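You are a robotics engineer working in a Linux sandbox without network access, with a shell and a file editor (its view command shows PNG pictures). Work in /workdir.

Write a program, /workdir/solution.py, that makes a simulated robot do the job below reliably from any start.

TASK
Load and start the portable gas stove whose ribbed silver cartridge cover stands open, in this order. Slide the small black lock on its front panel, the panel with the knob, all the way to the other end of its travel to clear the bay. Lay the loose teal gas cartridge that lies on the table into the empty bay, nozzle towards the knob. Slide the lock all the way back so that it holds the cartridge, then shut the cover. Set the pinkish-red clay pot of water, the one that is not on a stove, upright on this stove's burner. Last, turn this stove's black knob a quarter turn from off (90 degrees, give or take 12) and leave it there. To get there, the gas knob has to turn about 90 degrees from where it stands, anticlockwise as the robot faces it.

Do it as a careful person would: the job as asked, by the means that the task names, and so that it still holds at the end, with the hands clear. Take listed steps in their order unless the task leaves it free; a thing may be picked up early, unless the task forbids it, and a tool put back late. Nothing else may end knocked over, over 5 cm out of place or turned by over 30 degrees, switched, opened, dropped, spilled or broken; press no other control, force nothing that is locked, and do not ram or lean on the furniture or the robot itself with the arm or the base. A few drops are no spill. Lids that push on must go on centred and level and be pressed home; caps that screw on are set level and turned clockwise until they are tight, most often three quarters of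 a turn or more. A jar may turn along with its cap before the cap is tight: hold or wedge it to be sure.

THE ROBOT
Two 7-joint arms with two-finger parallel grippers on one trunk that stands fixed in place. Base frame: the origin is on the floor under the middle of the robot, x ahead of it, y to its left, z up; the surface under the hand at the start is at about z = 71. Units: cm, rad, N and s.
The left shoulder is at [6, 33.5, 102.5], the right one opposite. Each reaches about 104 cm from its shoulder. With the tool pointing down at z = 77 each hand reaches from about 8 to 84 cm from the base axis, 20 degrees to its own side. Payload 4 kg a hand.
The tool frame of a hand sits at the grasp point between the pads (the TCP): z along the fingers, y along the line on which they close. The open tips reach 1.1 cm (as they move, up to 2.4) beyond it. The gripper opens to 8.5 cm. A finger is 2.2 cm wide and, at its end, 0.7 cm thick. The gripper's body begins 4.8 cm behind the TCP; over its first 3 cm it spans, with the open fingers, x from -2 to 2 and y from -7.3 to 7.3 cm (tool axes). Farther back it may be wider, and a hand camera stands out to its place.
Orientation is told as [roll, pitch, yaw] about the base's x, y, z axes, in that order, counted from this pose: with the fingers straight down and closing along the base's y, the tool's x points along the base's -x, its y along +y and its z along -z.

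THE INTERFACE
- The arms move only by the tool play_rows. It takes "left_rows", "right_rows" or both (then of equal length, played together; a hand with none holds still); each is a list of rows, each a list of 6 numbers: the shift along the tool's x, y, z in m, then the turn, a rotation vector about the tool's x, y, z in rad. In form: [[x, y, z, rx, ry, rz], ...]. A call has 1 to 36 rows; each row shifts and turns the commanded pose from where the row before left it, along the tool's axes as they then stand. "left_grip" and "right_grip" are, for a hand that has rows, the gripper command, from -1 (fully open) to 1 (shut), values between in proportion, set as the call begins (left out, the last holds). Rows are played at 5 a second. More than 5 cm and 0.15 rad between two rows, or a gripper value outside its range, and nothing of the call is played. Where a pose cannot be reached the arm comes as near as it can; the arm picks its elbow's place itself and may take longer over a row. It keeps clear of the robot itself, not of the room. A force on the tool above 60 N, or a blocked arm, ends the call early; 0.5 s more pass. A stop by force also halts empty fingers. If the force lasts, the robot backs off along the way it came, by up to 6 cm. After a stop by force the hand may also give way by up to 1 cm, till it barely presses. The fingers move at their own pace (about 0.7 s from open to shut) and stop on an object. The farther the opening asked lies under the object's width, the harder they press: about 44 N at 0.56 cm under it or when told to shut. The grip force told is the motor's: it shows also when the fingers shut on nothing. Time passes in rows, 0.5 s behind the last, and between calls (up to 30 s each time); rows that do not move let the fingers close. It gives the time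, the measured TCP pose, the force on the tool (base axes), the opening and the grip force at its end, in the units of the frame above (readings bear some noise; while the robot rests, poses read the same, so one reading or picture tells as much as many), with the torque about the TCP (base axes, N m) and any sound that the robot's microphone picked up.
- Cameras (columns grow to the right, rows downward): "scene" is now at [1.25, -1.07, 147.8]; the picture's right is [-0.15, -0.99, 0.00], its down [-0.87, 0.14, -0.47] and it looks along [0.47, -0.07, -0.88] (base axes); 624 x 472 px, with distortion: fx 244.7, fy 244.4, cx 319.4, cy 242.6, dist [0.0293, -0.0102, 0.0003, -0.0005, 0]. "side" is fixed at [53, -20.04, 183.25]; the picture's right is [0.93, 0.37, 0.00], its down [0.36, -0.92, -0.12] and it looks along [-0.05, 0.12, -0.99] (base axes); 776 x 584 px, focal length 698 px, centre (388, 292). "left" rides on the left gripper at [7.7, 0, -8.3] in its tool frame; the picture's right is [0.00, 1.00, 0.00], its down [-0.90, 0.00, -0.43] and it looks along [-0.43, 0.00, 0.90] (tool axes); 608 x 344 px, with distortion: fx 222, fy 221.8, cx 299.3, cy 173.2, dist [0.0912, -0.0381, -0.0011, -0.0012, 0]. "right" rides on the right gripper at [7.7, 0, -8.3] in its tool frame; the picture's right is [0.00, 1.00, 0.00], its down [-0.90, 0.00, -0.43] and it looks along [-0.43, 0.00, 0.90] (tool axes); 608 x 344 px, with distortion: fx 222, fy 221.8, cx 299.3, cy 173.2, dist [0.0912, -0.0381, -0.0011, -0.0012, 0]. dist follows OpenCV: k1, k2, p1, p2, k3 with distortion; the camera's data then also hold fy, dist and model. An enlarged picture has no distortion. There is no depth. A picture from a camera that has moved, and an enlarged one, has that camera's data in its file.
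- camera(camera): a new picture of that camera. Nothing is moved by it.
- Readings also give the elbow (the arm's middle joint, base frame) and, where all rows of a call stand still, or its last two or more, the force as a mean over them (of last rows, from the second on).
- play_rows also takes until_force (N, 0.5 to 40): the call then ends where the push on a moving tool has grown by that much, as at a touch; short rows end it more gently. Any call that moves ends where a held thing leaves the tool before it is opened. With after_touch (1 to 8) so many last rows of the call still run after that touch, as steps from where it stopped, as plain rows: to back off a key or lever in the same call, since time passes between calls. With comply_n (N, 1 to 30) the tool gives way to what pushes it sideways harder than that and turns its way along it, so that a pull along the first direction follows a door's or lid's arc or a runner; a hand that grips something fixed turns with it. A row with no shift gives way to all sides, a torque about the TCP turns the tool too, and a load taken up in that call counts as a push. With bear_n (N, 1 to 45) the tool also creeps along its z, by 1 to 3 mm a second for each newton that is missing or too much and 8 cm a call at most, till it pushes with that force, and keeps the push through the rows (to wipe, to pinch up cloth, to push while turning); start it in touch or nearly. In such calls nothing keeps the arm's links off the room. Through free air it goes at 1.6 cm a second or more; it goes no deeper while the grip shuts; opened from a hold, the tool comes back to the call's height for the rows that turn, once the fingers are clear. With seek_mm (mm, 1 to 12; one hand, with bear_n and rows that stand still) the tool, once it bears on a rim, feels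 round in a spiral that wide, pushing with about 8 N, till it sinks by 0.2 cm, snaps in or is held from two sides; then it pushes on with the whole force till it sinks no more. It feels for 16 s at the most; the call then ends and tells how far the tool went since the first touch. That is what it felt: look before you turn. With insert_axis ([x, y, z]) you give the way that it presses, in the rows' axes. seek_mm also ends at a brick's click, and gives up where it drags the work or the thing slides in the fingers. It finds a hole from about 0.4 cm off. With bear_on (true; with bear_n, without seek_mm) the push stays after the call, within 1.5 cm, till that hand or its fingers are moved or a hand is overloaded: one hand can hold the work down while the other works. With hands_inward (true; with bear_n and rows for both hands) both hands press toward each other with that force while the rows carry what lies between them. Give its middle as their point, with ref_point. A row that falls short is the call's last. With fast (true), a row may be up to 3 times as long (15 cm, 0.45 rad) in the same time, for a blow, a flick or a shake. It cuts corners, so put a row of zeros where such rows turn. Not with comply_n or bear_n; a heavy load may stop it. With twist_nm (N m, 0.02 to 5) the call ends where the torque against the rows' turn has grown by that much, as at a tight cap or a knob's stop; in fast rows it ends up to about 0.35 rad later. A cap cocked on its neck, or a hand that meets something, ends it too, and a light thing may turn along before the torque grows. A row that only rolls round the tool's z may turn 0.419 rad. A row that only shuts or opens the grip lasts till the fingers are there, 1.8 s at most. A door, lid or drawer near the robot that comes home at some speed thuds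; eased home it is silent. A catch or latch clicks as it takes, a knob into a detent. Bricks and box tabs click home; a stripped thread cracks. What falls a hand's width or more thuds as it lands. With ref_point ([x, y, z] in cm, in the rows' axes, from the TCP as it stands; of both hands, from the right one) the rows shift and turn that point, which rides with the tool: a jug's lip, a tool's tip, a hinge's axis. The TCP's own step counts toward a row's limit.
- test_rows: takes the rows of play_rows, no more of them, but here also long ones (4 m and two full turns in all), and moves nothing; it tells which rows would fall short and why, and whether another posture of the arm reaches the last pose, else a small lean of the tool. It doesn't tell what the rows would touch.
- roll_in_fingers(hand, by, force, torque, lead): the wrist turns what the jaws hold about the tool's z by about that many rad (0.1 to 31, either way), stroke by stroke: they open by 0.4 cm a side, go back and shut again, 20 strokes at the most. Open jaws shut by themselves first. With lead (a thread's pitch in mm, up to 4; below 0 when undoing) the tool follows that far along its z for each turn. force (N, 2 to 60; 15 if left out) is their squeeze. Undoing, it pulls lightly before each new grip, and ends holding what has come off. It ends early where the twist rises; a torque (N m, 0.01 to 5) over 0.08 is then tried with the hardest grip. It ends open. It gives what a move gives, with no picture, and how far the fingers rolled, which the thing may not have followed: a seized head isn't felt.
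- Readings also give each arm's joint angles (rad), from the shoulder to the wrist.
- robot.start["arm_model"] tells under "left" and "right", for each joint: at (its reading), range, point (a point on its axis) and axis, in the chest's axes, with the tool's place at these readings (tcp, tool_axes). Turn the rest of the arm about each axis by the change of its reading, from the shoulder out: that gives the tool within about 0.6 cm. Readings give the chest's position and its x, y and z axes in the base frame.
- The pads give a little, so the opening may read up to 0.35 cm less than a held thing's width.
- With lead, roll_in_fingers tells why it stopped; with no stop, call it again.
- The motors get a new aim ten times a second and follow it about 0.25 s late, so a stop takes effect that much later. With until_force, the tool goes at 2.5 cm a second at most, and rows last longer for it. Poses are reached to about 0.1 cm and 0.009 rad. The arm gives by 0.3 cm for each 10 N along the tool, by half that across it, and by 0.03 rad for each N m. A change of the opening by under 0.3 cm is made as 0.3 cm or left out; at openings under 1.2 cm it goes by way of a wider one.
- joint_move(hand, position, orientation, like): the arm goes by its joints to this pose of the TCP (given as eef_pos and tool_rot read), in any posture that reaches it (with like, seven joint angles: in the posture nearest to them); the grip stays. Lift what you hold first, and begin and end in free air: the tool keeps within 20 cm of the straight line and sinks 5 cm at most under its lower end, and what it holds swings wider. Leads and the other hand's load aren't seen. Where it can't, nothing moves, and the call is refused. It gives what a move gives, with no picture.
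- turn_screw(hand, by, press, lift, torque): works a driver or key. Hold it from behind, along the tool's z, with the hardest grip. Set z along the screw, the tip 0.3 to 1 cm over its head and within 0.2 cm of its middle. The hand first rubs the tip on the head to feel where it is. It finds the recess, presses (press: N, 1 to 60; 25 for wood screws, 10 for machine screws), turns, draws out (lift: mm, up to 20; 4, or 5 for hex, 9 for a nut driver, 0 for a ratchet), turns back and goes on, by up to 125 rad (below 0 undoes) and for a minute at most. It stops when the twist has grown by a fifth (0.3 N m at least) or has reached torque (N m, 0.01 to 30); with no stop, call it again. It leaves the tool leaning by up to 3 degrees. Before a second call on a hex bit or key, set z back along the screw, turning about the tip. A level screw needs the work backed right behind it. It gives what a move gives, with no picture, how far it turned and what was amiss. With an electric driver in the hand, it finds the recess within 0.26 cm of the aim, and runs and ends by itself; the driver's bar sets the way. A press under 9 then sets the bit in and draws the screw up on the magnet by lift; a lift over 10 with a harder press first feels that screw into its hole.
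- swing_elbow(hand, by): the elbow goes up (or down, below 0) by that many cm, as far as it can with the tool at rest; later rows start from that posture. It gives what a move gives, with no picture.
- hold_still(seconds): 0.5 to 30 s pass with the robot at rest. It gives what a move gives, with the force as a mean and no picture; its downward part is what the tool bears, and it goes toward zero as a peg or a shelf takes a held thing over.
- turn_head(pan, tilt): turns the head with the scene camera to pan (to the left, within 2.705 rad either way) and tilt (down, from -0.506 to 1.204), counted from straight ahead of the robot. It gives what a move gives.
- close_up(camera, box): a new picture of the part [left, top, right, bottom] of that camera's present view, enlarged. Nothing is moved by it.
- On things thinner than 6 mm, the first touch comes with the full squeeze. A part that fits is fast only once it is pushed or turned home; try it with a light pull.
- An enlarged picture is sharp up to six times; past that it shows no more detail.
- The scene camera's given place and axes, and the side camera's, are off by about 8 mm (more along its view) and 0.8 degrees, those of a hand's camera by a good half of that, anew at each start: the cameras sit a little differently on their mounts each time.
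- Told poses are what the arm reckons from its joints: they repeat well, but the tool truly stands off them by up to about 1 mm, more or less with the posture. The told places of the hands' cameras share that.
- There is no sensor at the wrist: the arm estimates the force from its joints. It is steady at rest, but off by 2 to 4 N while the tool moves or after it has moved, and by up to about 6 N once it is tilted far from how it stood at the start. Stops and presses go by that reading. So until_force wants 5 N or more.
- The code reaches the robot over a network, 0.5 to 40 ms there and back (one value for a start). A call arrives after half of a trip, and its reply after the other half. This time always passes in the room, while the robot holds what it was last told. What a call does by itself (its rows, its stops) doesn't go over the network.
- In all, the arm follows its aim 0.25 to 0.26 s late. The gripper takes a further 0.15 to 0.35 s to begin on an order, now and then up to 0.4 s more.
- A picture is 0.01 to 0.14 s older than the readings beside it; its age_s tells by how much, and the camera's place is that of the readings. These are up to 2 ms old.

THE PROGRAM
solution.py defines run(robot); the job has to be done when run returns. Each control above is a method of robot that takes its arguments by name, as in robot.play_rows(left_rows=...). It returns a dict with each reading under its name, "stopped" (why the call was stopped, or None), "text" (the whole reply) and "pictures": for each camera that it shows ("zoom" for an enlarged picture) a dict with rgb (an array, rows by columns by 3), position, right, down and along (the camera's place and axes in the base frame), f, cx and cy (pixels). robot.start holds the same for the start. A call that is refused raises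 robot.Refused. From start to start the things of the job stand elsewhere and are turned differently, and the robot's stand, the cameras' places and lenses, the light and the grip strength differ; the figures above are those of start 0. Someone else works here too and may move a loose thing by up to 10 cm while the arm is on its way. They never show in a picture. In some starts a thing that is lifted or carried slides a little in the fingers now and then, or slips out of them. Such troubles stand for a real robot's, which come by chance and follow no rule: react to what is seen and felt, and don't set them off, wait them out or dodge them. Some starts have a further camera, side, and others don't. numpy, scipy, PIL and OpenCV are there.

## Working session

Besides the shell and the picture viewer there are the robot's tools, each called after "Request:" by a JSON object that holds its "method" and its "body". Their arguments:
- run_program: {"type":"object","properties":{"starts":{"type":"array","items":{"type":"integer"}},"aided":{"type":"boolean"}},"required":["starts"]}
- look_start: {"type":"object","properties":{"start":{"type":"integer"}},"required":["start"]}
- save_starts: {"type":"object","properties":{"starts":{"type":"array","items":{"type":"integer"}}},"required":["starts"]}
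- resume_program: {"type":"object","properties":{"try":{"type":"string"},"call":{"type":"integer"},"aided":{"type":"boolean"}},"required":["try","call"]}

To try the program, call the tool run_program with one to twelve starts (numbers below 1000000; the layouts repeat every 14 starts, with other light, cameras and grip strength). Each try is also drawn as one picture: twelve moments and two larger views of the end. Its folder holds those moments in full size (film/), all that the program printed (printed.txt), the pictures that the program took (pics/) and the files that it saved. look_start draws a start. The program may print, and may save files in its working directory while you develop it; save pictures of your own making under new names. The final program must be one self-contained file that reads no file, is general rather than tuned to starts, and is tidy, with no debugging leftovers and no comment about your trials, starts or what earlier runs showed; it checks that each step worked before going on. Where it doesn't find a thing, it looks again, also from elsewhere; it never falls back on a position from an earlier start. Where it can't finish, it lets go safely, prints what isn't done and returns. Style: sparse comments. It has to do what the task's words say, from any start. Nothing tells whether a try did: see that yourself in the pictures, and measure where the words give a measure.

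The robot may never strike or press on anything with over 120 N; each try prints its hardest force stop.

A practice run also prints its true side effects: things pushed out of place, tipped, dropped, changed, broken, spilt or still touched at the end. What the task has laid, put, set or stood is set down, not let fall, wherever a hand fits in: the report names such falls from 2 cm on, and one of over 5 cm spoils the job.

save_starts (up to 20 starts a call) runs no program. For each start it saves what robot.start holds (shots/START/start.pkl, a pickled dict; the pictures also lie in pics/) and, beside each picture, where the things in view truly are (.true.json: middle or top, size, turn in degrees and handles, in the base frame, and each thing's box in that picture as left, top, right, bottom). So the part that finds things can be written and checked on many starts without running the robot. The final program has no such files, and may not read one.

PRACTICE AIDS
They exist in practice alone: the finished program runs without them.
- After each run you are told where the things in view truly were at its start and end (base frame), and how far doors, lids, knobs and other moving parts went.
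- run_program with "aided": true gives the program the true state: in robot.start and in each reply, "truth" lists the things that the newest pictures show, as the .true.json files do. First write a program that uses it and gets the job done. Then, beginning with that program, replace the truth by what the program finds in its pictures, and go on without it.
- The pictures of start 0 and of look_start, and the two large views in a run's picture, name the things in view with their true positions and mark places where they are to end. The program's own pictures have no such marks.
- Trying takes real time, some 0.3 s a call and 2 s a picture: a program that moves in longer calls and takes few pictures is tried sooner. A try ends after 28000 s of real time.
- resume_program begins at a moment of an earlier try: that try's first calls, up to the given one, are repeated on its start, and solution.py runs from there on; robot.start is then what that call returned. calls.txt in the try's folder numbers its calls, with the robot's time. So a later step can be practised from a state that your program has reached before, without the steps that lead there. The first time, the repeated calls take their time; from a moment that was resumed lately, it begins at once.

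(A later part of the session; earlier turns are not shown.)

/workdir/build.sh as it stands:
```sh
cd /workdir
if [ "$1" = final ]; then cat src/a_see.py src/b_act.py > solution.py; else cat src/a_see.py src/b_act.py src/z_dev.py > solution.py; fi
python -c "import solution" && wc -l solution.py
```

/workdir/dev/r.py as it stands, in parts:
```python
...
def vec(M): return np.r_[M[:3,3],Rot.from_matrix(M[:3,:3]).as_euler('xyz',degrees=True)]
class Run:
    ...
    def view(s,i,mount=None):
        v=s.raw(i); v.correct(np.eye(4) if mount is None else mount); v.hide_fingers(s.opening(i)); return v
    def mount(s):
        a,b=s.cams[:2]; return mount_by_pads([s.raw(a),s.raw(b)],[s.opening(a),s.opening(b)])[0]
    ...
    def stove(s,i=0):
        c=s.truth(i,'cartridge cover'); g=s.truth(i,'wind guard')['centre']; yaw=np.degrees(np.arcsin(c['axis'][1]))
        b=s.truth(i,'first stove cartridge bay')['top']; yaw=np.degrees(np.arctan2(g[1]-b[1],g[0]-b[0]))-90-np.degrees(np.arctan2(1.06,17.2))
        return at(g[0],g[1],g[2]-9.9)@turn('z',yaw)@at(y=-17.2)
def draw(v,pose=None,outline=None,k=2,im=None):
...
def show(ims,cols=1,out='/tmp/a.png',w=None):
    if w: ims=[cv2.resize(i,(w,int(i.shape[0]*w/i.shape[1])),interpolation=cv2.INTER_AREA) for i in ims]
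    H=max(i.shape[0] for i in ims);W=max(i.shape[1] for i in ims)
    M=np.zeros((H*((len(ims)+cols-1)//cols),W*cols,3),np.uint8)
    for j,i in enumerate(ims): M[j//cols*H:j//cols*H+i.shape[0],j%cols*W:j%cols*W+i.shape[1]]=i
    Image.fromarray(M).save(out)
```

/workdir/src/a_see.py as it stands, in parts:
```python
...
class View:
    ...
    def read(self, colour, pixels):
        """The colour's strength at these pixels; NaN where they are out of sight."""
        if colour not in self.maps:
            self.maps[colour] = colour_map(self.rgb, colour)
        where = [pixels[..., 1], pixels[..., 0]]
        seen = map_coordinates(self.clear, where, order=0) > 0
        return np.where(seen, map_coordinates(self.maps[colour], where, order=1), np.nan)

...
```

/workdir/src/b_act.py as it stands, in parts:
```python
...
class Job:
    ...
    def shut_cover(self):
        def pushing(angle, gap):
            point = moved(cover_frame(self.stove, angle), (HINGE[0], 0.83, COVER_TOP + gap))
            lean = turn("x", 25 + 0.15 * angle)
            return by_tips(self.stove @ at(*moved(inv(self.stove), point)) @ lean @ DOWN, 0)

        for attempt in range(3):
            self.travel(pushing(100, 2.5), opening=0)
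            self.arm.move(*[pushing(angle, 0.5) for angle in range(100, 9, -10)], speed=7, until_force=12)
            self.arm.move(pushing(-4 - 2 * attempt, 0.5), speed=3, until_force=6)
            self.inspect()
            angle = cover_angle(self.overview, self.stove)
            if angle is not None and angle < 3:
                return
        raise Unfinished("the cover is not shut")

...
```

```bash
cd /workdir; cut -c1-200 runs/013_start0/log.txt | sed -n '8,125p' | sed 's/ q \[[^]]*\]//'
```

```text
 11.6 #8 == calibrate None
 11.6 #9   camera scene
 11.6 #9 search (0.78 [51.81 5.58 68.00 | 0.0 0.0 3.0])
 19.1 #11   rows 25 {'right_grip': -1.0} [41.0, 20.01, 94.96] F [1.8, -1.2, -0.2] w 8.52 
 19.1 #12   camera right
 19.1 #12 search (0.64 [49.55 3.86 71.00 | 0.0 0.0 5.0])
 19.1 #12 fit_pose ([49.92 4.16 70.86 | 0.0 0.0 5.1] 0.99)
 21.8 #14   rows 8 {'right_grip': -1.0} [29.12, 7.34, 94.09] F [1.4, -0.3, 0.4] w 8.52 
 23.3 #15   rows 5  [28.94, 7.31, 84.8] F [1.5, -1.1, -0.9] w 8.52 
 23.3 #16   camera right
 23.3 #16 fit_stove_and_mount ([50.25 4.18 70.86 | 0.0 0.0 5.5] [0.00 0.01 -0.00 | 0.2 -0.2 -0.4] 1.00)
 25.0 #17   rows 5  [29.02, 7.25, 93.83] F [1.3, 1.2, -1.0] w 8.52 
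 26.7 #19   rows 6 {'right_grip': -1.0} [40.01, 6.24, 95.86] F [0.1, -0.7, -0.2] w 8.52 
 26.7 #20   camera right
 26.7 #20 fit_pose ([49.86 3.95 70.86 | 0.0 0.0 4.9] 1.00)
 26.7 #20 == measure_stove True
 26.7 #20 == find_stove None
 26.7 #20 == prepare None
 26.7 #20 lock_place 5.50
 29.3 #22   rows 10 {'right_grip': 0.3661971830985915} [31.12, 7.84, 93.9] F [2.2, 0.5, 0.7] w 2.64 
 31.1 #23   rows 6  [31.11, 7.78, 81.48] F [0.8, 0.9, 1.5] w 2.64 
 33.9 #24   rows 9 {'until_force': 8} [33.86, 8.13, 78.03] F [-0.5, 0.7, 0.9] w 2.64 
 36.9 #25   rows 9 {'until_force': 14} [33.52, 13.02, 78.05] F [3.0, -4.6, 1.4] w 2.71 
 37.8 #26   rows 2  [33.48, 12.6, 78.04] F [2.0, 0.8, 0.6] w 2.64 
 39.1 #27   rows 4  [30.68, 12.29, 81.57] F [2.4, 1.4, 0.1] w 2.64 
 40.8 #28   rows 6  [30.7, 12.27, 93.84] F [1.9, 1.4, 0.5] w 2.64 
 43.4 #30   rows 10 {'right_grip': -1.0} [40.06, 6.29, 95.84] F [-0.1, 0.6, 0.5] w 8.52 
 43.4 #31   camera right lock=-0.0
 43.4 #31 fit_pose ([49.84 3.90 70.86 | 0.0 0.0 4.8] 1.00)
 43.4 #31 == inspect None
 43.4 #31 lock_place 9.60
 43.4 #31 == slide_lock None
 43.4 #32   camera scene
 43.4 #32 search (0.65 [57.60 -16.60 74.06 | 0.0 0.0 0.0])
 47.0 #34   rows 12 {'right_grip': -1.0} [57.93, -16.7, 93.79] F [0.5, -0.2, -1.1] w 8.52 
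 47.9 #35   rows 2  [57.92, -16.53, 93.55] F [1.1, -0.4, -1.6] w 8.52 
 47.9 #36   camera right
 47.9 #36 search (0.66 [54.55 -17.00 74.06 | 0.0 0.0 0.0])
 47.9 #36 fit_pose ([52.69 -17.21 74.17 | 0.0 0.0 179.8] 0.93)
 47.9 #36 == find_cartridge [52.69 -17.21 74.17 | 0.0 0.0 179.8]
 49.7 #38   rows 5 {'right_grip': -1.0} [60.56, -17.29, 93.97] F [-0.5, 0.4, 0.2] w 8.52 
 51.2 #39   rows 5  [60.49, -17.19, 85.38] F [0.9, 0.8, 0.0] w 8.52 
 51.2 #40   camera right
 51.2 #40 fit_pose ([52.61 -17.11 74.46 | 0.0 0.0 -179.2] 0.86)
 56.1 #41   rows 11 {'until_force': 10} [60.38, -16.96, 75.77] F [-1.3, 0.3, -0.8] w 8.52 
 56.1 #42   camera right
 56.1 #42 fit_pose ([52.44 -17.07 74.58 | 0.0 0.0 -179.6] 0.95)
 58.0 #43   rows 1 {'right_grip': 1.0} [60.39, -16.97, 75.81] F [-1.1, 0.4, -0.6] w 6.43 
 59.3 #44   rows 4  [60.46, -17.03, 78.77] F [0.3, 0.3, -2.9] w 6.43 
 59.3 #44 == take_cartridge True
 59.3 #45   camera right cartridge=([52.9, -17.1, 77.1], -90.0, 90)
 59.3 #45 fit_pose ([52.61 -17.13 77.47 | -0.3 -0.2 -179.3] 1.00)
 59.3 #45 == cartridge_in_hand [7.85 -0.01 1.27 | 180.0 0.4 -0.0]
 61.7 #46   rows 9  [60.46, -16.97, 93.91] F [-0.4, 1.1, -3.9] w 6.43 
 64.5 #47   rows 11  [58.6, 1.19, 94.91] F [0.7, 0.6, -3.7] w 6.43 
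 64.5 #48   camera right cartridge=([51.7, 1.4, 91.0], -80.0, 108)
 64.5 #48 fit_pose ([51.31 1.20 91.32 | -20.4 17.1 -176.0] 0.92)
 64.5 #48 == cartridge_in_hand [7.84 -0.02 2.15 | -180.0 -5.5 -0.3]
 66.1 #49   rows 5  [58.54, 2.6, 88.16] F [0.8, 1.6, -3.2] w 6.43 
 66.1 #50   camera right cartridge=([51.3, 2.6, 84.9], -81.0, 103)
 66.1 #50 fit_pose ([50.92 2.33 85.21 | -19.8 12.8 -174.6] 0.96)
 66.1 #50 == cartridge_in_hand [7.89 -0.03 2.15 | -180.0 -6.3 -0.3]
 67.5 #51   rows 4  [58.74, 3.06, 85.98] F [0.1, 0.5, -3.3] w 6.43 
 69.5 #52   rows 13 {'until_force': 7} [58.64, 3.47, 83.92] F [0.7, 0.8, -2.4] w 6.43 stopped in row 6 (right hand): the force on the tool changed by as much as 
 71.6 #53   rows 8  [58.83, 2.2, 89.99] F [1.6, 0.5, -4.0] w 6.43 
 71.6 #53 == lay_cartridge False
 72.9 #54   rows 4  [58.83, 2.23, 93.86] F [-0.7, 1.0, -4.1] w 6.43 
 76.3 #55   rows 14  [60.38, -16.99, 93.92] F [-0.2, -0.6, -3.1] w 6.43 
 79.0 #56   rows 11  [60.35, -17.0, 79.84] F [1.8, -0.6, -0.4] w 6.43 
 81.8 #57   rows 10 {'until_force': 9} [60.48, -17.0, 75.99] F [0.7, -0.4, -2.0] w 6.43 stopped in row 10 (right hand): the force on the tool changed by as much
 82.9 #58   rows 1 {'right_grip': -1.0} [60.49, -16.99, 75.99] F [1.3, -0.6, -0.6] w 8.52 
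 84.8 #59   rows 7  [60.53, -17.02, 84.01] F [-0.6, 0.2, -0.5] w 8.52 
 84.8 #59 == put_back None
 86.4 #60   rows 5  [60.54, -17.02, 93.87] F [0.8, 0.8, 0.0] w 8.52 
 89.5 #62   rows 13 {'right_grip': -1.0} [40.03, 6.25, 95.81] F [-0.1, 0.2, 0.0] w 8.52 
 89.5 #63   camera right cartridge=([52.9, -17.1, 74.2], -89.0, 90)
 89.5 #63 fit_pose ([49.81 3.94 70.86 | 0.0 0.0 4.8] 1.00)
 89.5 #63 == inspect None
 89.5 #63 fit_pose ([52.31 3.72 76.42 | -0.0 -0.1 -172.4] 0.25)
 89.5 #63 == cartridge_seated False
 89.5 #64   camera scene
 89.5 #64 search (0.65 [57.60 -16.60 74.06 | 0.0 0.0 0.0])
 93.2 #66   rows 12 {'right_grip': -1.0} [58.04, -16.57, 93.69] F [0.0, -0.6, -0.4] w 8.52 
 94.1 #67   rows 2  [57.91, -16.57, 93.58] F [0.0, -1.0, -0.2] w 8.52 
 94.1 #68   camera right
 94.1 #68 search (0.64 [56.15 -17.00 74.06 | 0.0 0.0 0.0])
 94.1 #68 fit_pose ([52.75 -17.23 74.15 | 0.0 0.0 -177.9] 0.92)
 94.1 #68 == find_cartridge [52.75 -17.23 74.15 | 0.0 0.0 -177.9]
 95.9 #70   rows 5 {'right_grip': -1.0} [60.5, -16.95, 93.9] F [0.0, 1.6, 0.6] w 8.52 
 97.4 #71   rows 5  [60.62, -16.91, 85.3] F [0.8, -0.3, -1.0] w 8.52 
 97.4 #72   camera right
 97.4 #72 fit_pose ([52.71 -17.20 74.46 | 0.0 0.0 -178.2] 0.91)
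102.2 #73   rows 11 {'until_force': 10} [60.49, -17.03, 75.8] F [1.0, 1.2, -0.1] w 8.52 
102.2 #74   camera right
102.2 #74 fit_pose ([52.53 -17.15 74.58 | 0.0 0.0 -178.8] 0.97)
104.1 #75   rows 1 {'right_grip': 1.0} [60.51, -17.03, 75.85] F [1.0, 1.2, -0.2] w 6.48 
105.5 #76   rows 4  [60.51, -16.91, 78.81] F [-0.6, -0.1, -4.5] w 6.48 
105.5 #76 == take_cartridge True
105.5 #77   camera right cartridge=([53.0, -17.1, 76.6], -89.0, 94)
105.5 #77 fit_pose ([52.63 -17.13 77.02 | 0.1 3.4 -178.5] 1.00)
105.5 #77 == cartridge_in_hand [7.90 0.06 1.73 | 180.0 -3.0 0.4]
107.8 #78   rows 9  [60.6, -16.96, 93.79] F [0.0, 0.6, -3.6] w 6.48 
110.6 #79   rows 11  [58.67, 1.19, 94.99] F [-0.6, 0.4, -4.3] w 6.43 
110.6 #80   camera right cartridge=([51.9, 1.6, 90.7], -80.0, 111)
110.6 #80 fit_pose ([51.48 1.41 90.97 | -20.9 20.2 -177.7] 0.94)
110.6 #80 == cartridge_in_hand [7.81 -0.01 2.61 | -180.0 -8.8 -0.2]
112.2 #81   rows 5  [58.76, 2.66, 88.15] F [1.3, 0.3, -3.4] w 6.43 
112.2 #82   camera right cartridge=([51.4, 2.6, 84.8], -80.0, 103)
112.2 #82 fit_pose ([50.98 2.37 85.22 | -20.2 12.8 -174.6] 0.85)
112.2 #82 == cartridge_in_hand [7.92 -0.05 2.54 | -180.0 -9.4 -0.5]
113.6 #83   rows 4  [58.83, 3.01, 85.98] F [0.0, -0.2, -2.3] w 6.43 
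117.3 #84   rows 14 {'until_force': 7} [58.83, 4.2, 80.23] F [3.5, 0.3, 2.9] w 6.43 
119.3 #85   rows 1 {'right_grip': -0.619718309859155} [58.83, 4.23, 80.21] F [1.2, 0.2, 0.2] w 6.89 
121.6 #86   rows 8 {'until_force': 10} [58.67, 3.64, 83.01] F [0.9, 0.1, -2.0] w 6.89 
123.6 #87   rows 7  [58.98, 1.95, 91.98] F [1.0, 0.9, -1.7] w 6.89 
123.6 #87 == lay_cartridge True
125.9 #89   rows 9 {'right_grip': -1.0} [39.96, 6.17, 95.8] F [0.6, 0.6, -0.3] w 8.52 
125.9 #90   camera right cartridge=([51.2, 4.6, 76.2], -85.0, 90)
```

```bash
cd /workdir; cut -c1-200 runs/013_start0/log.txt | sed -n '126,175p' | sed 's/ q \[[^]]*\]//'; cat > /tmp/x.py <<'E'
exec(open('/workdir/dev/r.py').read())
r=Run('013'); m=r.mount(); S=r.stove(); print(vec(S),vec(m),r.cams)
print(r.calls[52][2]['text'][:900])
i=r.cams[-1]
show([draw(r.view(i,m),S,cover_outline), draw(r.view(12,m),S,stove_outline)])
E
python /tmp/x.py
```

```text
125.9 #90 fit_pose ([49.84 3.95 70.86 | 0.0 0.0 4.9] 1.00)
125.9 #90 == inspect None
125.9 #90 fit_pose ([51.83 4.69 75.35 | -0.0 1.0 -174.7] 0.88)
125.9 #90 == cartridge_seated True
125.9 #90 == load_cartridge None
125.9 #90 lock_place 9.65
128.6 #92   rows 10 {'right_grip': 0.3661971830985915} [30.77, 11.99, 93.84] F [1.7, 1.2, -0.4] w 2.71 
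130.3 #93   rows 6  [30.68, 11.87, 81.54] F [0.6, 0.8, 1.6] w 2.71 
133.1 #94   rows 9 {'until_force': 8} [33.62, 12.33, 78.03] F [0.5, 0.0, 1.0] w 2.71 
136.3 #95   rows 10 {'until_force': 14} [33.9, 7.51, 78.05] F [3.0, 10.1, -1.5] w 2.81 
137.2 #96   rows 2  [33.91, 7.7, 78.08] F [1.9, 0.9, 0.3] w 2.71 
138.5 #97   rows 4  [31.1, 7.4, 81.51] F [1.2, 1.4, -0.8] w 2.71 
140.2 #98   rows 6  [31.14, 7.45, 93.9] F [-0.1, 0.9, 0.7] w 2.71 
142.8 #100   rows 10 {'right_grip': -1.0} [39.98, 6.25, 95.9] F [-0.6, -0.8, 0.4] w 8.52 
142.8 #101   camera right lock=4.2 cartridge=([51.2, 4.2, 76.2], -85.0, 90) knob=0.0 guard=([48.7, 21.1, 80.9], -85.0, 0)
142.8 #101 fit_pose ([49.84 3.87 70.86 | 0.0 0.0 5.0] 1.00)
142.8 #101 == inspect None
142.8 #101 lock_place 5.40
142.8 #101 == slide_lock None
145.2 #103   rows 9 {'right_grip': 1.0} [52.54, -9.46, 93.81] F [0.8, 1.9, -0.2] w 0.0 
146.9 #104   rows 6  [52.65, -9.42, 80.67] F [1.4, 0.2, -0.3] w 0.0 
153.2 #105   rows 22 {'until_force': 12} [51.32, 3.04, 83.27] F [1.2, -1.4, -1.6] w 0.0  heard: thud
154.9 #106   rows 6 {'until_force': 6} [51.25, 4.41, 82.32] F [1.0, 0.0, 2.2] w 0.0 
156.7 #107   rows 6  [51.15, 4.37, 93.75] F [0.7, 0.2, -1.1] w 0.0 
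158.4 #109   rows 6 {'right_grip': -1.0} [40.05, 6.24, 95.85] F [1.6, 1.0, 0.3] w 8.52 
158.4 #110   camera right cover=-0.0
158.4 #110 fit_pose ([49.82 3.89 70.86 | 0.0 0.0 4.9] 1.00)
158.4 #110 == inspect None
158.4 #110 cover_angle 3.18
160.9 #112   rows 9 {'right_grip': 1.0} [52.62, -9.43, 93.91] F [0.0, 0.4, -0.4] w 0.0 
162.6 #113   rows 6  [52.5, -9.35, 80.65] F [1.9, 0.3, -1.3] w 0.0 
168.8 #114   rows 22 {'until_force': 12} [51.43, 3.02, 83.3] F [1.1, 0.2, -0.8] w 0.0 
170.6 #115   rows 7 {'until_force': 6} [51.27, 4.22, 82.31] F [1.4, -0.3, 1.7] w 0.0 stopped in row 6 (right hand): the force on the tool changed by as much as w
172.3 #116   rows 6  [51.27, 4.24, 93.86] F [-0.2, 1.8, -1.5] w 0.0 
174.1 #118   rows 6 {'right_grip': -1.0} [40.03, 6.24, 95.86] F [0.7, 0.0, -0.4] w 8.52 
174.1 #119   camera right
174.1 #119 fit_pose ([49.82 3.85 70.86 | 0.0 0.0 4.9] 1.00)
174.1 #119 == inspect None
174.1 #119 cover_angle 3.21
176.5 #121   rows 9 {'right_grip': 1.0} [52.58, -9.36, 93.78] F [0.1, 1.7, -0.2] w 0.0 
178.2 #122   rows 6  [52.57, -9.48, 80.64] F [0.5, 0.6, -0.4] w 0.0 
184.5 #123   rows 22 {'until_force': 12} [51.39, 2.98, 83.28] F [1.7, -0.3, 0.1] w 0.0 
186.5 #124   rows 8 {'until_force': 6} [51.31, 4.52, 82.32] F [-0.3, 2.1, 1.5] w 0.0 stopped in row 7 (right hand): the force on the tool changed by as much as w
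188.2 #125   rows 6  [51.2, 4.42, 93.71] F [0.9, 2.0, -0.9] w 0.0 
190.0 #127   rows 6 {'right_grip': -1.0} [40.03, 6.13, 95.84] F [0.3, 0.2, 0.0] w 8.52 
190.0 #128   camera right
190.0 #128 fit_pose ([49.83 3.83 70.86 | 0.0 0.0 4.9] 1.00)
190.0 #128 == inspect None
190.0 #128 cover_angle 3.44
191.0 #129   rows 2  [40.05, 6.15, 95.83] F [0.3, 0.1, 0.2] w 8.52 
[50.05  4.05 71.    0.    0.    4.51] [-0.04  0.1   0.84 -0.03 -0.01  0.02] [6, 8, 12, 16, 20, 31, 36, 40, 42, 45, 48, 50, 63, 68, 72, 74, 77, 80, 82, 90, 101, 110, 119, 128]
clock: 69.5
left_eef_pos: [34.98, 45.03, 112.01]
left_tool_rot: [0.0, 0.0, 0.0]
left_contact_force: [-0.1, -1.5, 0.0]
left_moment: [0.09, 0.07, -0.15]
left_gripper_width: 8.52
left_grip_force: 0.1
left_joint angles: [-1.6, 0.452, -1.775, 1.595, 0.443, 1.637, 2.976]
left_elbow: [4.2, 50.8, 140.57]
right_eef_pos: [58.64, 3.47, 83.92]
right_tool_rot: [0.344, -0.105, 0.127]
right_contact_force: [0.7, 0.8, -2.4]
right_moment: [-0.15, -0.23, 0.0]
right_gripper_width: 6.43
right_grip_force: 43.7
right_joint angles: [0.014, 1.07, -0.993, 1.316, 0.74, 0.89, 2.311]
right_elbow: [42.72, -33.29, 123.21]
right joints allow a turn about the tool's z of: [6.283, -0.873]
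chest position: [0.0, -0.0, 102.46]
chest axes: [[1.0, 0.0, 0.0], [0.0, 1.0, 0.0], [0.0, 0.0, 1.0]]
head pan, tilt: [0.002, 0.949]
stopped in row 6 (right hand): the force on the tool changed by as much as was asked; the commanded pose 
```

View /tmp/a.png

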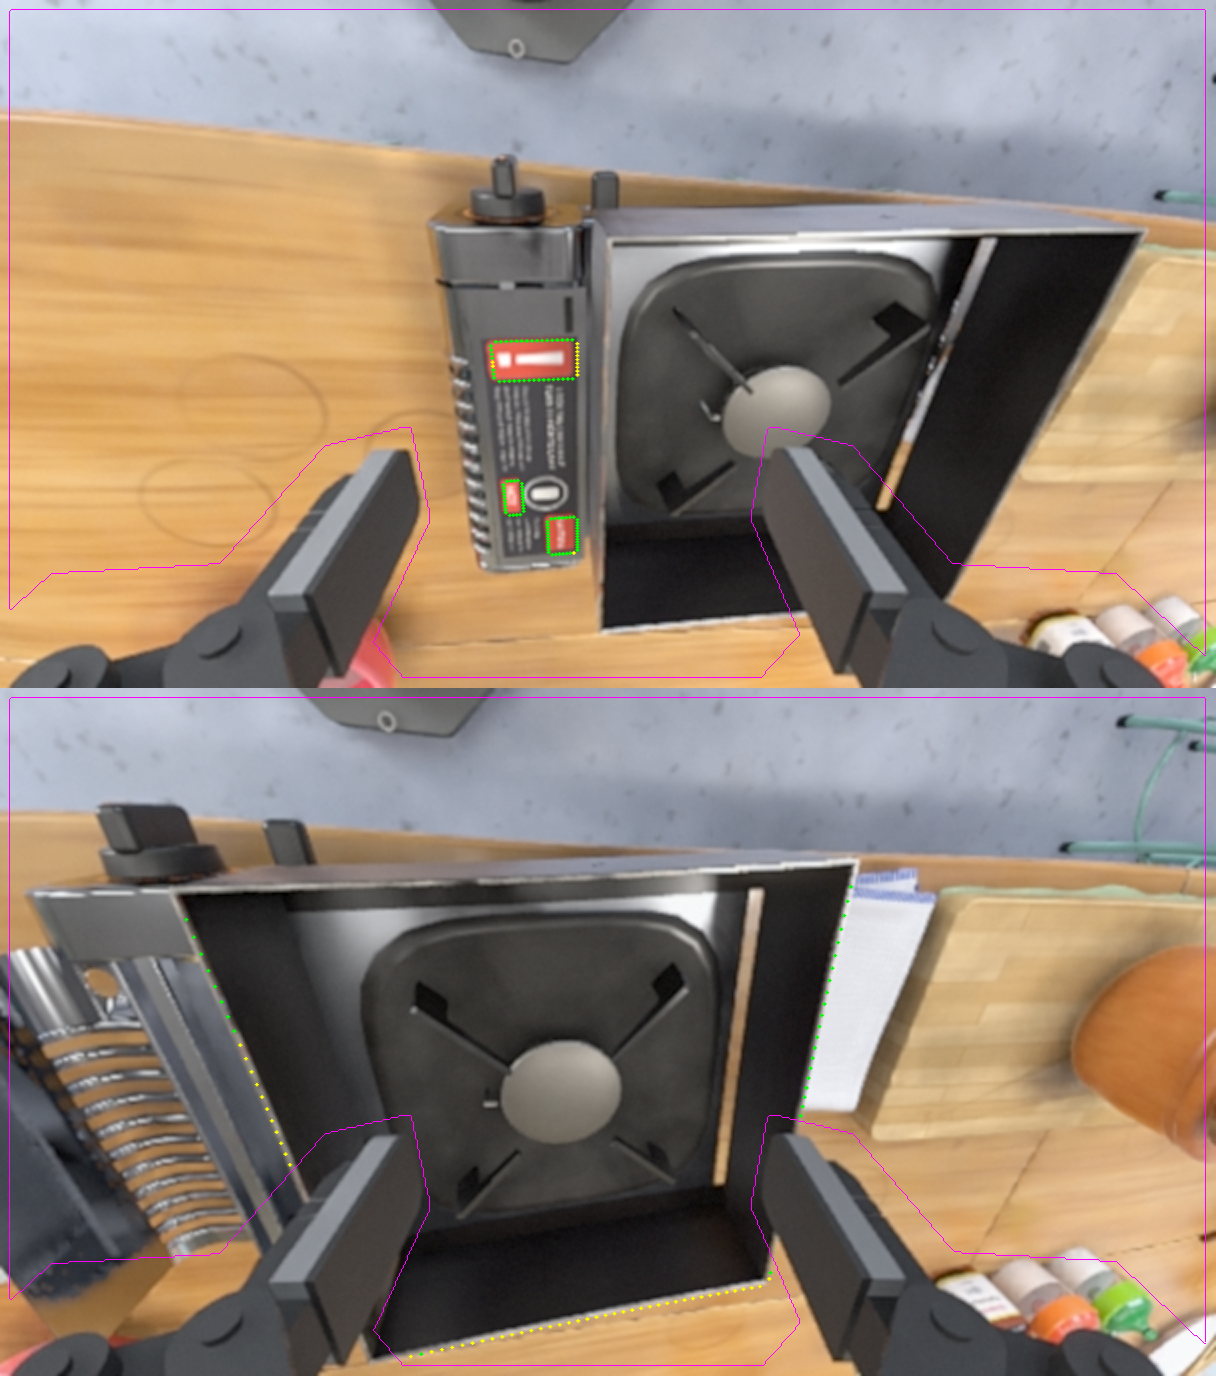

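```bash
cd /workdir; sed -i 's/angle is not None and angle < 3:/angle is not None and angle < 8:/' src/b_act.py; sed -i 's/^GUARD_X, GUARD_Y, GUARD_TOP = .*/GUARD_X, GUARD_Y, GUARD_TOP = (-12.85, 12.8), (4.9, 29.5), 13.37/' src/a_see.py; sh build.sh
```

```text
975 solution.py
```

Request:
{"method": "run_program", "body": {"starts": [0,1,2,4], "aided": true}}

```text
start 0: the program ran to its end; ended at 195 s after 130 calls; force stops 0; side effects: none; picture: runs/014_start0/film.png
truly, at the start (base frame, cm): cartridge lock middle [43.9, 6.1, 78.2], slid to 4.2 (shut 0.0, open 4.2); gas cartridge middle [52.8, -17.0, 74.2], turned -90.0 degrees; first stove cartridge bay top [51.1, 4.2, 72.9], turned -86.0 degrees; cartridge cover middle [51.8, -4.2, 77.3], turned to 100.0 degrees (shut 0.0, open 100.0); clay pot middle [81.6, -16.5, 74.5], turned -175.0 degrees; first stove burner top [48.7, 21.2, 80.9], turned -86.0 degrees; gas knob middle [36.0, 2.9, 76.1], turned to 0.0 degrees (shut 0.0, open 100.0); wind guard middle [48.7, 21.2, 80.9], turned -86.0 degrees; gas stove middle [49.0, 16.4, 76.0], turned -86.0 degrees; folded hand towel middle [46.1, 43.1, 72.2], its own corners [[36.7, 48.3, 71.3], [36.6, 47.5, 71.9], [35.7, 46.6, 72.4], [37.3, 48.3, 73.0]], 27% lying open
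truly, at the end (base frame, cm): cartridge lock middle [43.9, 6.0, 78.2], slid to 4.2 (shut 0.0, open 4.2); gas cartridge middle [51.2, 4.0, 76.2], turned -85.0 degrees; first stove cartridge bay top [51.1, 4.2, 72.9], turned -85.0 degrees; cartridge cover middle [51.2, 2.7, 78.9], turned to -0.0 degrees (shut 0.0, open 100.0); clay pot middle [49.2, 21.1, 84.4], turned 179.0 degrees; first stove burner top [48.7, 21.2, 80.9], turned -85.0 degrees; gas knob middle [36.0, 2.9, 76.1], turned to 88.2 degrees (shut 0.0, open 100.0); wooden pestle middle [48.1, 67.2, 85.1], turned -100.0 degrees; folded hand towel middle [46.1, 43.1, 72.2], its own corners [[36.7, 48.3, 71.3], [36.6, 47.5, 71.9], [35.7, 46.6, 72.4], [37.3, 48.3, 73.0]], 27% lying open; wind guard middle [48.7, 21.2, 80.9], turned -85.0 degrees; wooden mortar middle [46.7, 70.4, 79.4], turned -50.0 degrees
truly, parts that move: cartridge lock slides from 0 (shut) to 42 (open) mm: 42 at the start, -0 to 42 on the way, 42 at the end; cartridge cover turns from 0 (shut) to 100 (open) degrees: 100 at the start, -0 to 100 on the way, -0 at the end; gas knob turns from 0 (shut) to 100 (open) degrees: 0 at the start, 0 to 88.2 on the way, 88.2 at the end
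Done.

start 1: the program ran to its end; ended at 91 s after 67 calls; force stops 1, the hardest at 66 N; side effects: none; picture: runs/014_start1/film.png
truly, at the start (base frame, cm): cartridge lock middle [38.9, 11.1, 78.2], slid to 4.2 (shut 0.0, open 4.2); gas cartridge middle [47.8, -12.0, 74.2], turned -90.0 degrees; first stove cartridge bay top [46.1, 9.2, 72.9], turned -86.0 degrees; cartridge cover middle [46.8, 0.8, 77.3], turned to 100.0 degrees (shut 0.0, open 100.0); clay pot middle [84.1, -15.3, 74.5], turned 48.0 degrees; first stove burner top [43.7, 26.2, 80.9], turned -86.0 degrees; gas knob middle [31.0, 7.9, 76.1], turned to 0.0 degrees (shut 0.0, open 100.0); wind guard middle [43.7, 26.2, 80.9], turned -86.0 degrees; gas stove middle [44.0, 21.4, 76.0], turned -86.0 degrees; folded hand towel middle [41.1, 48.1, 72.2], its own corners [[31.7, 53.3, 71.3], [31.6, 52.5, 71.9], [30.7, 51.6, 72.4], [32.3, 53.3, 73.0]], 27% lying open
truly, at the end (base frame, cm): cartridge lock middle [38.9, 11.1, 78.2], slid to 4.2 (shut 0.0, open 4.2); gas cartridge middle [47.8, -12.0, 74.2], turned -90.0 degrees; first stove cartridge bay top [46.1, 9.2, 72.9], turned -86.0 degrees; cartridge cover middle [46.8, 0.8, 77.3], turned to 100.0 degrees (shut 0.0, open 100.0); clay pot middle [84.1, -15.3, 74.5], turned 48.0 degrees; first stove burner top [43.7, 26.2, 80.9], turned -86.0 degrees; gas knob middle [31.0, 7.9, 76.1], turned to 0.0 degrees (shut 0.0, open 100.0); wind guard middle [43.7, 26.0, 80.9], turned -85.0 degrees; wooden pestle middle [43.1, 72.2, 85.1], turned -100.0 degrees; folded hand towel middle [41.1, 48.1, 72.2], its own corners [[31.7, 53.3, 71.3], [31.6, 52.5, 71.9], [30.7, 51.6, 72.4], [32.3, 53.3, 73.0]], 27% lying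 open; gas stove middle [44.0, 21.4, 76.0], turned -86.0 degrees
truly, parts that move: cartridge lock slides from 0 (shut) to 42 (open) mm: 42 at the start, 42 to 42 on the way, 42 at the end; cartridge cover turns from 0 (shut) to 100 (open) degrees: 100 at the start, 100 to 100 on the way, 100 at the end; gas knob turns from 0 (shut) to 100 (open) degrees: 0 at the start, 0 to 0 on the way, 0 at the end
Stopped: stopped in row 6 (right hand): the force on the tool passed its limit at 66 N (the readings are from after the stop); the commanded pose is now the measured one. Not done: find the stove, slide the lock clear, lay the cartridge in the bay, slide the lock back, shut the cover, set the pot on the burner, turn the knob.

start 2: the program ran to its end; ended at 136 s after 117 calls; force stops 0; side effects: none; picture: runs/014_start2/film.png
truly, at the start (base frame, cm): cartridge lock middle [38.9, 6.1, 78.2], slid to 4.2 (shut 0.0, open 4.2); gas cartridge middle [47.8, -17.0, 74.2], turned -90.0 degrees; first stove cartridge bay top [46.1, 4.2, 72.9], turned -86.0 degrees; cartridge cover middle [46.8, -4.2, 77.3], turned to 100.0 degrees (shut 0.0, open 100.0); clay pot middle [82.1, -16.6, 74.5], turned -143.0 degrees; first stove burner top [43.7, 21.2, 80.9], turned -86.0 degrees; gas knob middle [31.0, 2.9, 76.1], turned to 0.0 degrees (shut 0.0, open 100.0); wind guard middle [43.7, 21.2, 80.9], turned -86.0 degrees; gas stove middle [44.0, 16.4, 76.0], turned -86.0 degrees; folded hand towel middle [41.1, 43.1, 72.2], its own corners [[31.7, 48.3, 71.3], [31.6, 47.5, 71.9], [30.7, 46.6, 72.4], [32.3, 48.3, 73.0]], 27% lying open
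truly, at the end (base frame, cm): cartridge lock middle [38.5, 10.2, 78.2], slid to 0.0 (shut 0.0, open 4.2); gas cartridge middle [46.0, 4.6, 76.2], turned -85.0 degrees; first stove cartridge bay top [46.1, 4.2, 72.9], turned -86.0 degrees; cartridge cover middle [46.8, -4.2, 77.3], turned to 100.0 degrees (shut 0.0, open 100.0); clay pot middle [82.1, -16.6, 74.5], turned -143.0 degrees; first stove burner top [43.7, 21.2, 80.9], turned -86.0 degrees; gas knob middle [31.0, 2.9, 76.1], turned to 0.0 degrees (shut 0.0, open 100.0); folded hand towel middle [41.1, 43.1, 72.2], its own corners [[31.7, 48.3, 71.3], [31.6, 47.5, 71.9], [30.7, 46.6, 72.4], [32.3, 48.3, 73.0]], 27% lying open; wind guard middle [43.7, 21.2, 80.9], turned -86.0 degrees; wooden mortar middle [41.7, 70.4, 79.4], turned -50.0 degrees
truly, parts that move: cartridge lock slides from 0 (shut) to 42 (open) mm: 42 at the start, -0 to 42 on the way, 0 at the end; cartridge cover turns from 0 (shut) to 100 (open) degrees: 100 at the start, 100 to 100 on the way, 100 at the end; gas knob turns from 0 (shut) to 100 (open) degrees: 0 at the start, 0 to 0 on the way, 0 at the end
Stopped: the cartridge does not lie in the bay. Not done: lay the cartridge in the bay, slide the lock back, shut the cover, set the pot on the burner, turn the knob.

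start 4: the program ran to its end; ended at 108 s after 76 calls; force stops 0; side effects: none; picture: runs/014_start4/film.png
truly, at the start (base frame, cm): cartridge lock middle [43.9, 6.1, 78.2], slid to 4.2 (shut 0.0, open 4.2); gas cartridge middle [52.8, -17.0, 74.2], turned -90.0 degrees; first stove cartridge bay top [51.1, 4.2, 72.9], turned -86.0 degrees; cartridge cover middle [51.8, -4.2, 77.3], turned to 100.0 degrees (shut 0.0, open 100.0); clay pot middle [90.9, -0.3, 74.5], turned -78.0 degrees; first stove burner top [48.7, 21.2, 80.9], turned -86.0 degrees; gas knob middle [36.0, 2.9, 76.1], turned to 0.0 degrees (shut 0.0, open 100.0); wind guard middle [48.7, 21.2, 80.9], turned -86.0 degrees; gas stove middle [49.0, 16.4, 76.0], turned -86.0 degrees; folded hand towel middle [46.1, 43.1, 72.2], its own corners [[36.7, 48.3, 71.3], [36.6, 47.5, 71.9], [35.7, 46.6, 72.4], [37.3, 48.3, 73.0]], 27% lying open
truly, at the end (base frame, cm): cartridge lock middle [43.5, 10.2, 78.2], slid to 0.0 (shut 0.0, open 4.2); gas cartridge middle [51.1, 4.0, 76.2], turned -85.0 degrees; first stove cartridge bay top [51.1, 4.2, 72.9], turned -86.0 degrees; cartridge cover middle [51.8, -4.2, 77.3], turned to 100.0 degrees (shut 0.0, open 100.0); clay pot middle [90.9, -0.3, 74.5], turned -78.0 degrees; first stove burner top [48.7, 21.2, 80.9], turned -86.0 degrees; gas knob middle [36.0, 2.9, 76.1], turned to 0.0 degrees (shut 0.0, open 100.0); wooden pestle middle [48.1, 67.2, 85.1], turned -100.0 degrees; folded hand towel middle [46.1, 43.1, 72.2], its own corners [[36.7, 48.3, 71.3], [36.6, 47.5, 71.9], [35.7, 46.6, 72.4], [37.3, 48.3, 73.0]], 27% lying open; wind guard middle [48.7, 21.2, 80.9], turned -86.0 degrees; wooden mortar middle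 [46.7, 70.4, 79.4], turned -50.0 degrees
truly, parts that move: cartridge lock slides from 0 (shut) to 42 (open) mm: 42 at the start, -0 to 42 on the way, 0 at the end; cartridge cover turns from 0 (shut) to 100 (open) degrees: 100 at the start, 100 to 100 on the way, 100 at the end; gas knob turns from 0 (shut) to 100 (open) degrees: 0 at the start, 0 to 0 on the way, 0 at the end
Stopped: it found no way there; nothing moved. Not done: lay the cartridge in the bay, slide the lock back, shut the cover, set the pot on the burner, turn the knob.
```

```bash
cd /workdir; cat > lg <<'E'
#!/bin/sh
# lg run from to
cut -c1-${W:-190} runs/$1*/log.txt | sed -n "${2:-1},${3:-400}p" | if [ -z "$Q" ]; then sed 's/ q \[[^]]*\]//'; else cat; fi | grep -v "${X:-^$}"
E
chmod +x lg; X='rows' ./lg 014_start1; echo; X=rows ./lg 014_start2 | head -50; echo;  X=rows ./lg 014_start4
```

```text
  3.6 #2   turn_head {'pan': 0.0, 'tilt': 0.95}
  7.8 #6   camera right lock=4.2 cartridge=([47.8, -12.0, 74.2], -90.0, 90) cover=100.0 pot=([84.1, -15.3, 74.5], 48.0, 0) knob=0.0 guard=([43.7, 26.2, 80.9], -86.0, 0)
  9.6 #8   camera right
  9.6 #8 mount_by_pads ([-0.31 -0.03 0.13 | -0.0 0.0 0.0] 1.00)
  9.6 #8 == calibrate None
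  9.6 #9   camera scene
  9.6 #9 search (0.69 [45.03 10.73 71.00 | 0.0 0.0 3.0])
 17.4 #12   camera right
 17.4 #12 search (0.68 [49.12 11.08 68.00 | 0.0 0.0 5.0])
 17.4 #12 fit_pose ([48.98 11.21 67.92 | 0.0 0.0 4.3] 0.78)
 21.4 #16   camera right
 21.4 #16 fit_stove_and_mount ([49.24 11.71 67.11 | 0.0 0.0 3.6] [0.00 -0.01 0.01 | -0.3 0.5 0.5] 0.57)
 21.4 #16 == measure_stove False
 31.8 #20   turn_head {'pan': -0.5, 'tilt': 0.95}
 31.8 #21   camera scene
 31.8 #21 search (0.63 [46.03 10.78 71.00 | 0.0 0.0 3.0])
 31.8 #22   TEST right hand would fall short: row 1 (row 1: joint 1 at its end (1 is at the shoulder); short by 24.7 cm and 0.07 rad; another posture of the arm reaches the last pose)
 36.7 #23   joint_move {'hand': 'right', 'position': [35.260442196563986, 25.236802722826965, 98.0], 'orientation': [0.17453292519943295, -2.220446049250313e-16, 0.052359877559829855]}
 37.6 #25   camera right
 37.6 #25 search (0.70 [50.07 11.63 67.00 | 0.0 0.0 5.0])
 37.6 #25 fit_pose ([49.86 11.75 67.13 | 0.0 0.0 4.3] 0.88)
 41.8 #29   camera right
 41.8 #29 fit_stove_and_mount ([49.34 11.72 67.14 | 0.0 0.0 3.9] [0.00 -0.01 0.01 | -0.2 0.4 0.3] 0.59)
 41.8 #29 == measure_stove False
 43.6 #30   turn_head {'pan': 0.5, 'tilt': 0.95}
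 43.6 #31   camera scene
 43.6 #31 search (0.62 [44.06 10.18 71.00 | 0.0 0.0 3.0])
 48.2 #35   camera right
 48.2 #35 search (0.69 [50.55 11.74 67.00 | 0.0 0.0 5.0])
 48.2 #35 fit_pose ([50.03 11.78 67.18 | 0.0 0.0 4.2] 0.84)
 52.4 #39   camera right
 52.4 #39 fit_stove_and_mount ([50.12 11.86 67.22 | 0.0 0.0 4.2] [0.00 0.00 -0.00 | -0.2 -0.1 -0.1] 0.56)
 52.4 #39 == measure_stove False
 53.8 #40   turn_head {'pan': 0.0, 'tilt': 0.95}
 53.8 #41   camera scene
 53.8 #41 search (0.60 [45.03 10.73 71.00 | 0.0 0.0 3.0])
 58.6 #45   camera right
 58.6 #45 search (0.68 [50.07 11.66 67.00 | 0.0 0.0 5.0])
 58.6 #45 fit_pose ([50.08 11.79 67.06 | 0.0 0.0 4.3] 0.87)
 62.5 #49   camera right
 62.5 #49 fit_stove_and_mount ([49.24 11.67 67.05 | 0.0 0.0 3.7] [0.00 -0.01 0.01 | -0.2 0.6 0.4] 0.57)
 62.5 #49 == measure_stove False
 68.9 #53   camera right
 68.9 #53 search (0.13 [40.95 -11.58 68.00 | 0.0 0.0 -6.0])
 72.8 #56   camera right
 72.8 #56 search (0.35 [47.03 10.83 68.00 | 0.0 0.0 3.0])
 76.1 #59   camera right
 76.1 #59 search (0.54 [47.98 11.29 68.00 | 0.0 0.0 6.0])
 78.8 #62   camera right
 78.8 #62 search (0.57 [53.20 14.15 65.00 | 0.0 0.0 4.0])
 78.8 #62 fit_pose ([53.28 14.17 65.00 | 0.0 0.0 4.2] 0.70)
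 91.0 #67 == stand_clear None

  4.8 #2   turn_head {'pan': 0.0, 'tilt': 0.95}
  8.1 #6   camera right lock=4.2 cartridge=([47.8, -17.0, 74.2], -90.0, 90) cover=100.0 pot=([82.1, -16.6, 74.5], -143.0, 0) knob=0.0 guard=([43.7, 21.2, 80.9], -86.0, 0)
  9.6 #8   camera right
  9.6 #8 mount_by_pads ([0.22 0.26 -0.18 | 0.0 0.0 -0.0] 0.99)
  9.6 #8 == calibrate None
  9.6 #9   camera scene
  9.6 #9 search (0.67 [45.82 5.26 71.00 | 0.0 0.0 3.0])
 17.0 #12   camera right
 17.0 #12 search (0.64 [45.01 4.18 71.00 | 0.0 0.0 5.0])
 17.0 #12 fit_pose ([44.97 4.13 71.13 | 0.0 0.0 4.4] 1.00)
 21.0 #16   camera right
 21.0 #16 fit_stove_and_mount ([44.96 3.97 71.10 | 0.0 0.0 4.7] [0.00 0.01 0.00 | 0.5 0.2 -0.3] 0.98)
 24.4 #20   camera right
 24.4 #20 fit_pose ([44.73 3.59 71.10 | 0.0 0.0 4.6] 1.00)
 24.4 #20 == measure_stove True
 24.4 #20 == find_stove None
 24.4 #20 == prepare None
 24.4 #20 lock_place 5.45
 41.0 #31   camera right lock=-0.0
 41.0 #31 fit_pose ([44.82 3.71 71.10 | 0.0 0.0 4.7] 1.00)
 41.0 #31 == inspect None
 41.0 #31 lock_place 9.55
 41.0 #31 == slide_lock None
 41.0 #32   camera scene
 41.0 #32 search (0.69 [52.40 -16.20 74.30 | 0.0 0.0 0.0])
 45.4 #36   camera right
 45.4 #36 search (0.69 [50.95 -17.00 74.30 | 0.0 0.0 0.0])
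 45.4 #36 fit_pose ([47.72 -17.09 74.27 | 0.0 0.0 -179.8] 1.00)
 45.4 #36 == find_cartridge [47.72 -17.09 74.27 | 0.0 0.0 -179.8]
 48.7 #40   camera right
 48.7 #40 fit_pose ([47.62 -17.10 74.52 | 0.0 0.0 -179.6] 1.00)
 53.6 #42   camera right
 53.6 #42 fit_pose ([47.50 -17.07 74.52 | 0.0 0.0 -179.7] 1.00)
 56.6 #44 == take_cartridge True
 56.6 #45   camera right cartridge=([47.8, -16.9, 77.2], -90.0, 90)
 56.6 #45 fit_pose ([47.44 -16.98 77.57 | -0.0 -0.1 -179.9] 1.00)
 56.6 #45 == cartridge_in_hand [7.98 0.03 1.25 | -180.0 0.3 0.1]
 61.6 #48   camera right cartridge=([46.0, 0.9, 92.2], -82.0, 102)
 61.6 #48 fit_pose ([45.73 0.73 92.44 | -20.0 10.8 -175.2] 0.91)
 61.6 #48 == cartridge_in_hand [7.92 -0.00 1.21 | -180.0 1.2 0.0]
 63.2 #50   camera right cartridge=([46.0, 2.3, 85.1], -81.0, 103)
 63.2 #50 fit_pose ([45.56 2.10 85.40 | -19.9 12.3 -175.2] 0.98)
 63.2 #50 == cartridge_in_hand [8.00 0.06 1.20 | -180.0 0.8 0.1]
 74.5 #55 == lay_cartridge True
 76.6 #58   camera right cartridge=([46.0, 4.6, 76.2], -85.0, 90)
 76.6 #58 fit_pose ([44.83 3.73 71.10 | 0.0 0.0 4.7] 1.00)
 76.6 #58 == inspect None
 76.6 #58 fit_pose ([46.47 4.63 75.55 | 0.0 1.0 -174.7] 0.89)
 76.6 #58 == cartridge_seated False
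 76.6 #59   camera scene

  4.0 #2   turn_head {'pan': 0.0, 'tilt': 0.95}
  8.7 #6   camera right lock=4.2 cartridge=([52.8, -17.0, 74.2], -90.0, 90) cover=100.0 pot=([90.9, -0.3, 74.5], -78.0, 0) knob=0.0 guard=([48.7, 21.2, 80.9], -86.0, 0)
 10.3 #8   camera right
 10.3 #8 mount_by_pads ([-0.30 0.08 -0.23 | 0.0 0.0 -0.0] 1.00)
 10.3 #8 == calibrate None
 10.3 #9   camera scene
 10.3 #9 search (0.71 [50.79 6.02 71.00 | 0.0 0.0 3.0])
 17.8 #12   camera right
 17.8 #12 search (0.68 [56.28 7.50 66.00 | 0.0 0.0 5.0])
 17.8 #12 fit_pose ([54.80 6.95 67.12 | 0.0 0.0 4.0] 0.90)
 22.0 #16   camera right
 22.0 #16 fit_stove_and_mount ([54.29 6.87 67.12 | 0.0 0.0 3.5] [0.00 -0.00 0.01 | -0.1 0.4 0.2] 0.56)
 22.0 #16 == measure_stove False
 32.7 #20   turn_head {'pan': -0.5, 'tilt': 0.95}
 32.7 #21   camera scene
 32.7 #21 search (0.71 [48.87 4.42 74.00 | 0.0 0.0 3.0])
 32.7 #22   TEST right hand would fall short: row 1 (row 1: joint 1 at its end (1 is at the shoulder); short by 18.1 cm and 0.035 rad; another posture of the arm reaches the last pose)
 37.6 #23   joint_move {'hand': 'right', 'position': [38.097199749029556, 18.87655063752959, 101.0], 'orientation': [0.17453292519943295, -2.220446049250313e-16, 0.052359877559829855]}
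 38.5 #25   camera right
 38.5 #25 search (0.77 [50.01 4.01 71.00 | 0.0 0.0 5.0])
 38.5 #25 fit_pose ([49.74 4.07 71.15 | 0.0 0.0 4.2] 1.00)
 42.7 #29   camera right
 42.7 #29 fit_stove_and_mount ([49.87 4.00 71.07 | 0.0 0.0 4.3] [0.00 0.00 -0.00 | 0.2 -0.0 -0.1] 0.99)
 46.2 #33   camera right
 46.2 #33 fit_pose ([49.91 3.88 71.07 | 0.0 0.0 4.2] 1.00)
 46.2 #33 == measure_stove True
 46.2 #33 == find_stove None
 46.2 #33 == prepare None
 46.2 #33 lock_place 5.45
 63.9 #44   camera right lock=-0.0
 63.9 #44 fit_pose ([49.93 3.93 71.07 | 0.0 0.0 4.0] 1.00)
 63.9 #44 == inspect None
 63.9 #44 lock_place 9.60
 63.9 #44 == slide_lock None
 63.9 #45   camera scene
 63.9 #45 search (0.63 [59.20 -16.20 74.27 | 0.0 0.0 0.0])
 68.5 #49   camera right
 68.5 #49 search (0.69 [55.75 -17.00 74.27 | 0.0 0.0 0.0])
 68.5 #49 fit_pose ([52.76 -17.02 74.27 | 0.0 0.0 179.5] 1.00)
 68.5 #49 == find_cartridge [52.76 -17.02 74.27 | 0.0 0.0 179.5]
 71.9 #53   camera right
 71.9 #53 fit_pose ([52.68 -16.94 74.55 | 0.0 0.0 -179.8] 1.00)
 76.8 #55   camera right
 76.8 #55 fit_pose ([52.56 -16.90 74.57 | 0.0 0.0 179.8] 1.00)
 80.1 #57 == take_cartridge True
 80.1 #58   camera right cartridge=([52.9, -17.0, 77.3], -90.0, 90)
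 80.1 #58 fit_pose ([52.61 -16.87 77.62 | -0.1 0.0 179.9] 1.00)
 80.1 #58 == cartridge_in_hand [7.92 0.05 1.25 | -180.0 0.4 0.1]
 85.2 #61   camera right cartridge=([50.9, 0.7, 92.2], -81.0, 102)
 85.2 #61 fit_pose ([50.59 0.65 92.56 | -20.2 10.3 -175.2] 0.94)
 85.2 #61 == cartridge_in_hand [7.86 0.02 1.19 | -180.0 1.7 0.3]
 86.9 #63   camera right cartridge=([51.0, 2.2, 85.0], -81.0, 104)
 86.9 #63 fit_pose ([50.58 2.13 85.40 | -20.1 12.7 -175.7] 0.96)
 86.9 #63 == cartridge_in_hand [7.92 0.06 1.12 | -180.0 1.2 0.2]
 98.3 #68 == lay_cartridge True
100.5 #71   camera right cartridge=([51.1, 4.0, 76.2], -85.0, 90)
100.5 #71 fit_pose ([49.96 3.97 71.07 | 0.0 0.0 4.1] 1.00)
100.5 #71 == inspect None
100.5 #71 fit_pose ([51.67 3.88 75.46 | -0.0 1.0 -176.0] 0.92)
100.5 #71 == cartridge_seated False
100.5 #72   camera scene
100.5 #72 search (0.50 [58.22 5.73 74.27 | 0.0 0.0 6.0])
100.5 #73   TEST right hand would fall short: row 1 (row 1: joint 4, 6 at its end (1 is at the shoulder); short by 3.6 cm and 0.052 rad; no clear posture reaches the last pose from here; it 
100.5 #74 REFUSED joint_move it found no way there; nothing moved
108.0 #76 == stand_clear None
```

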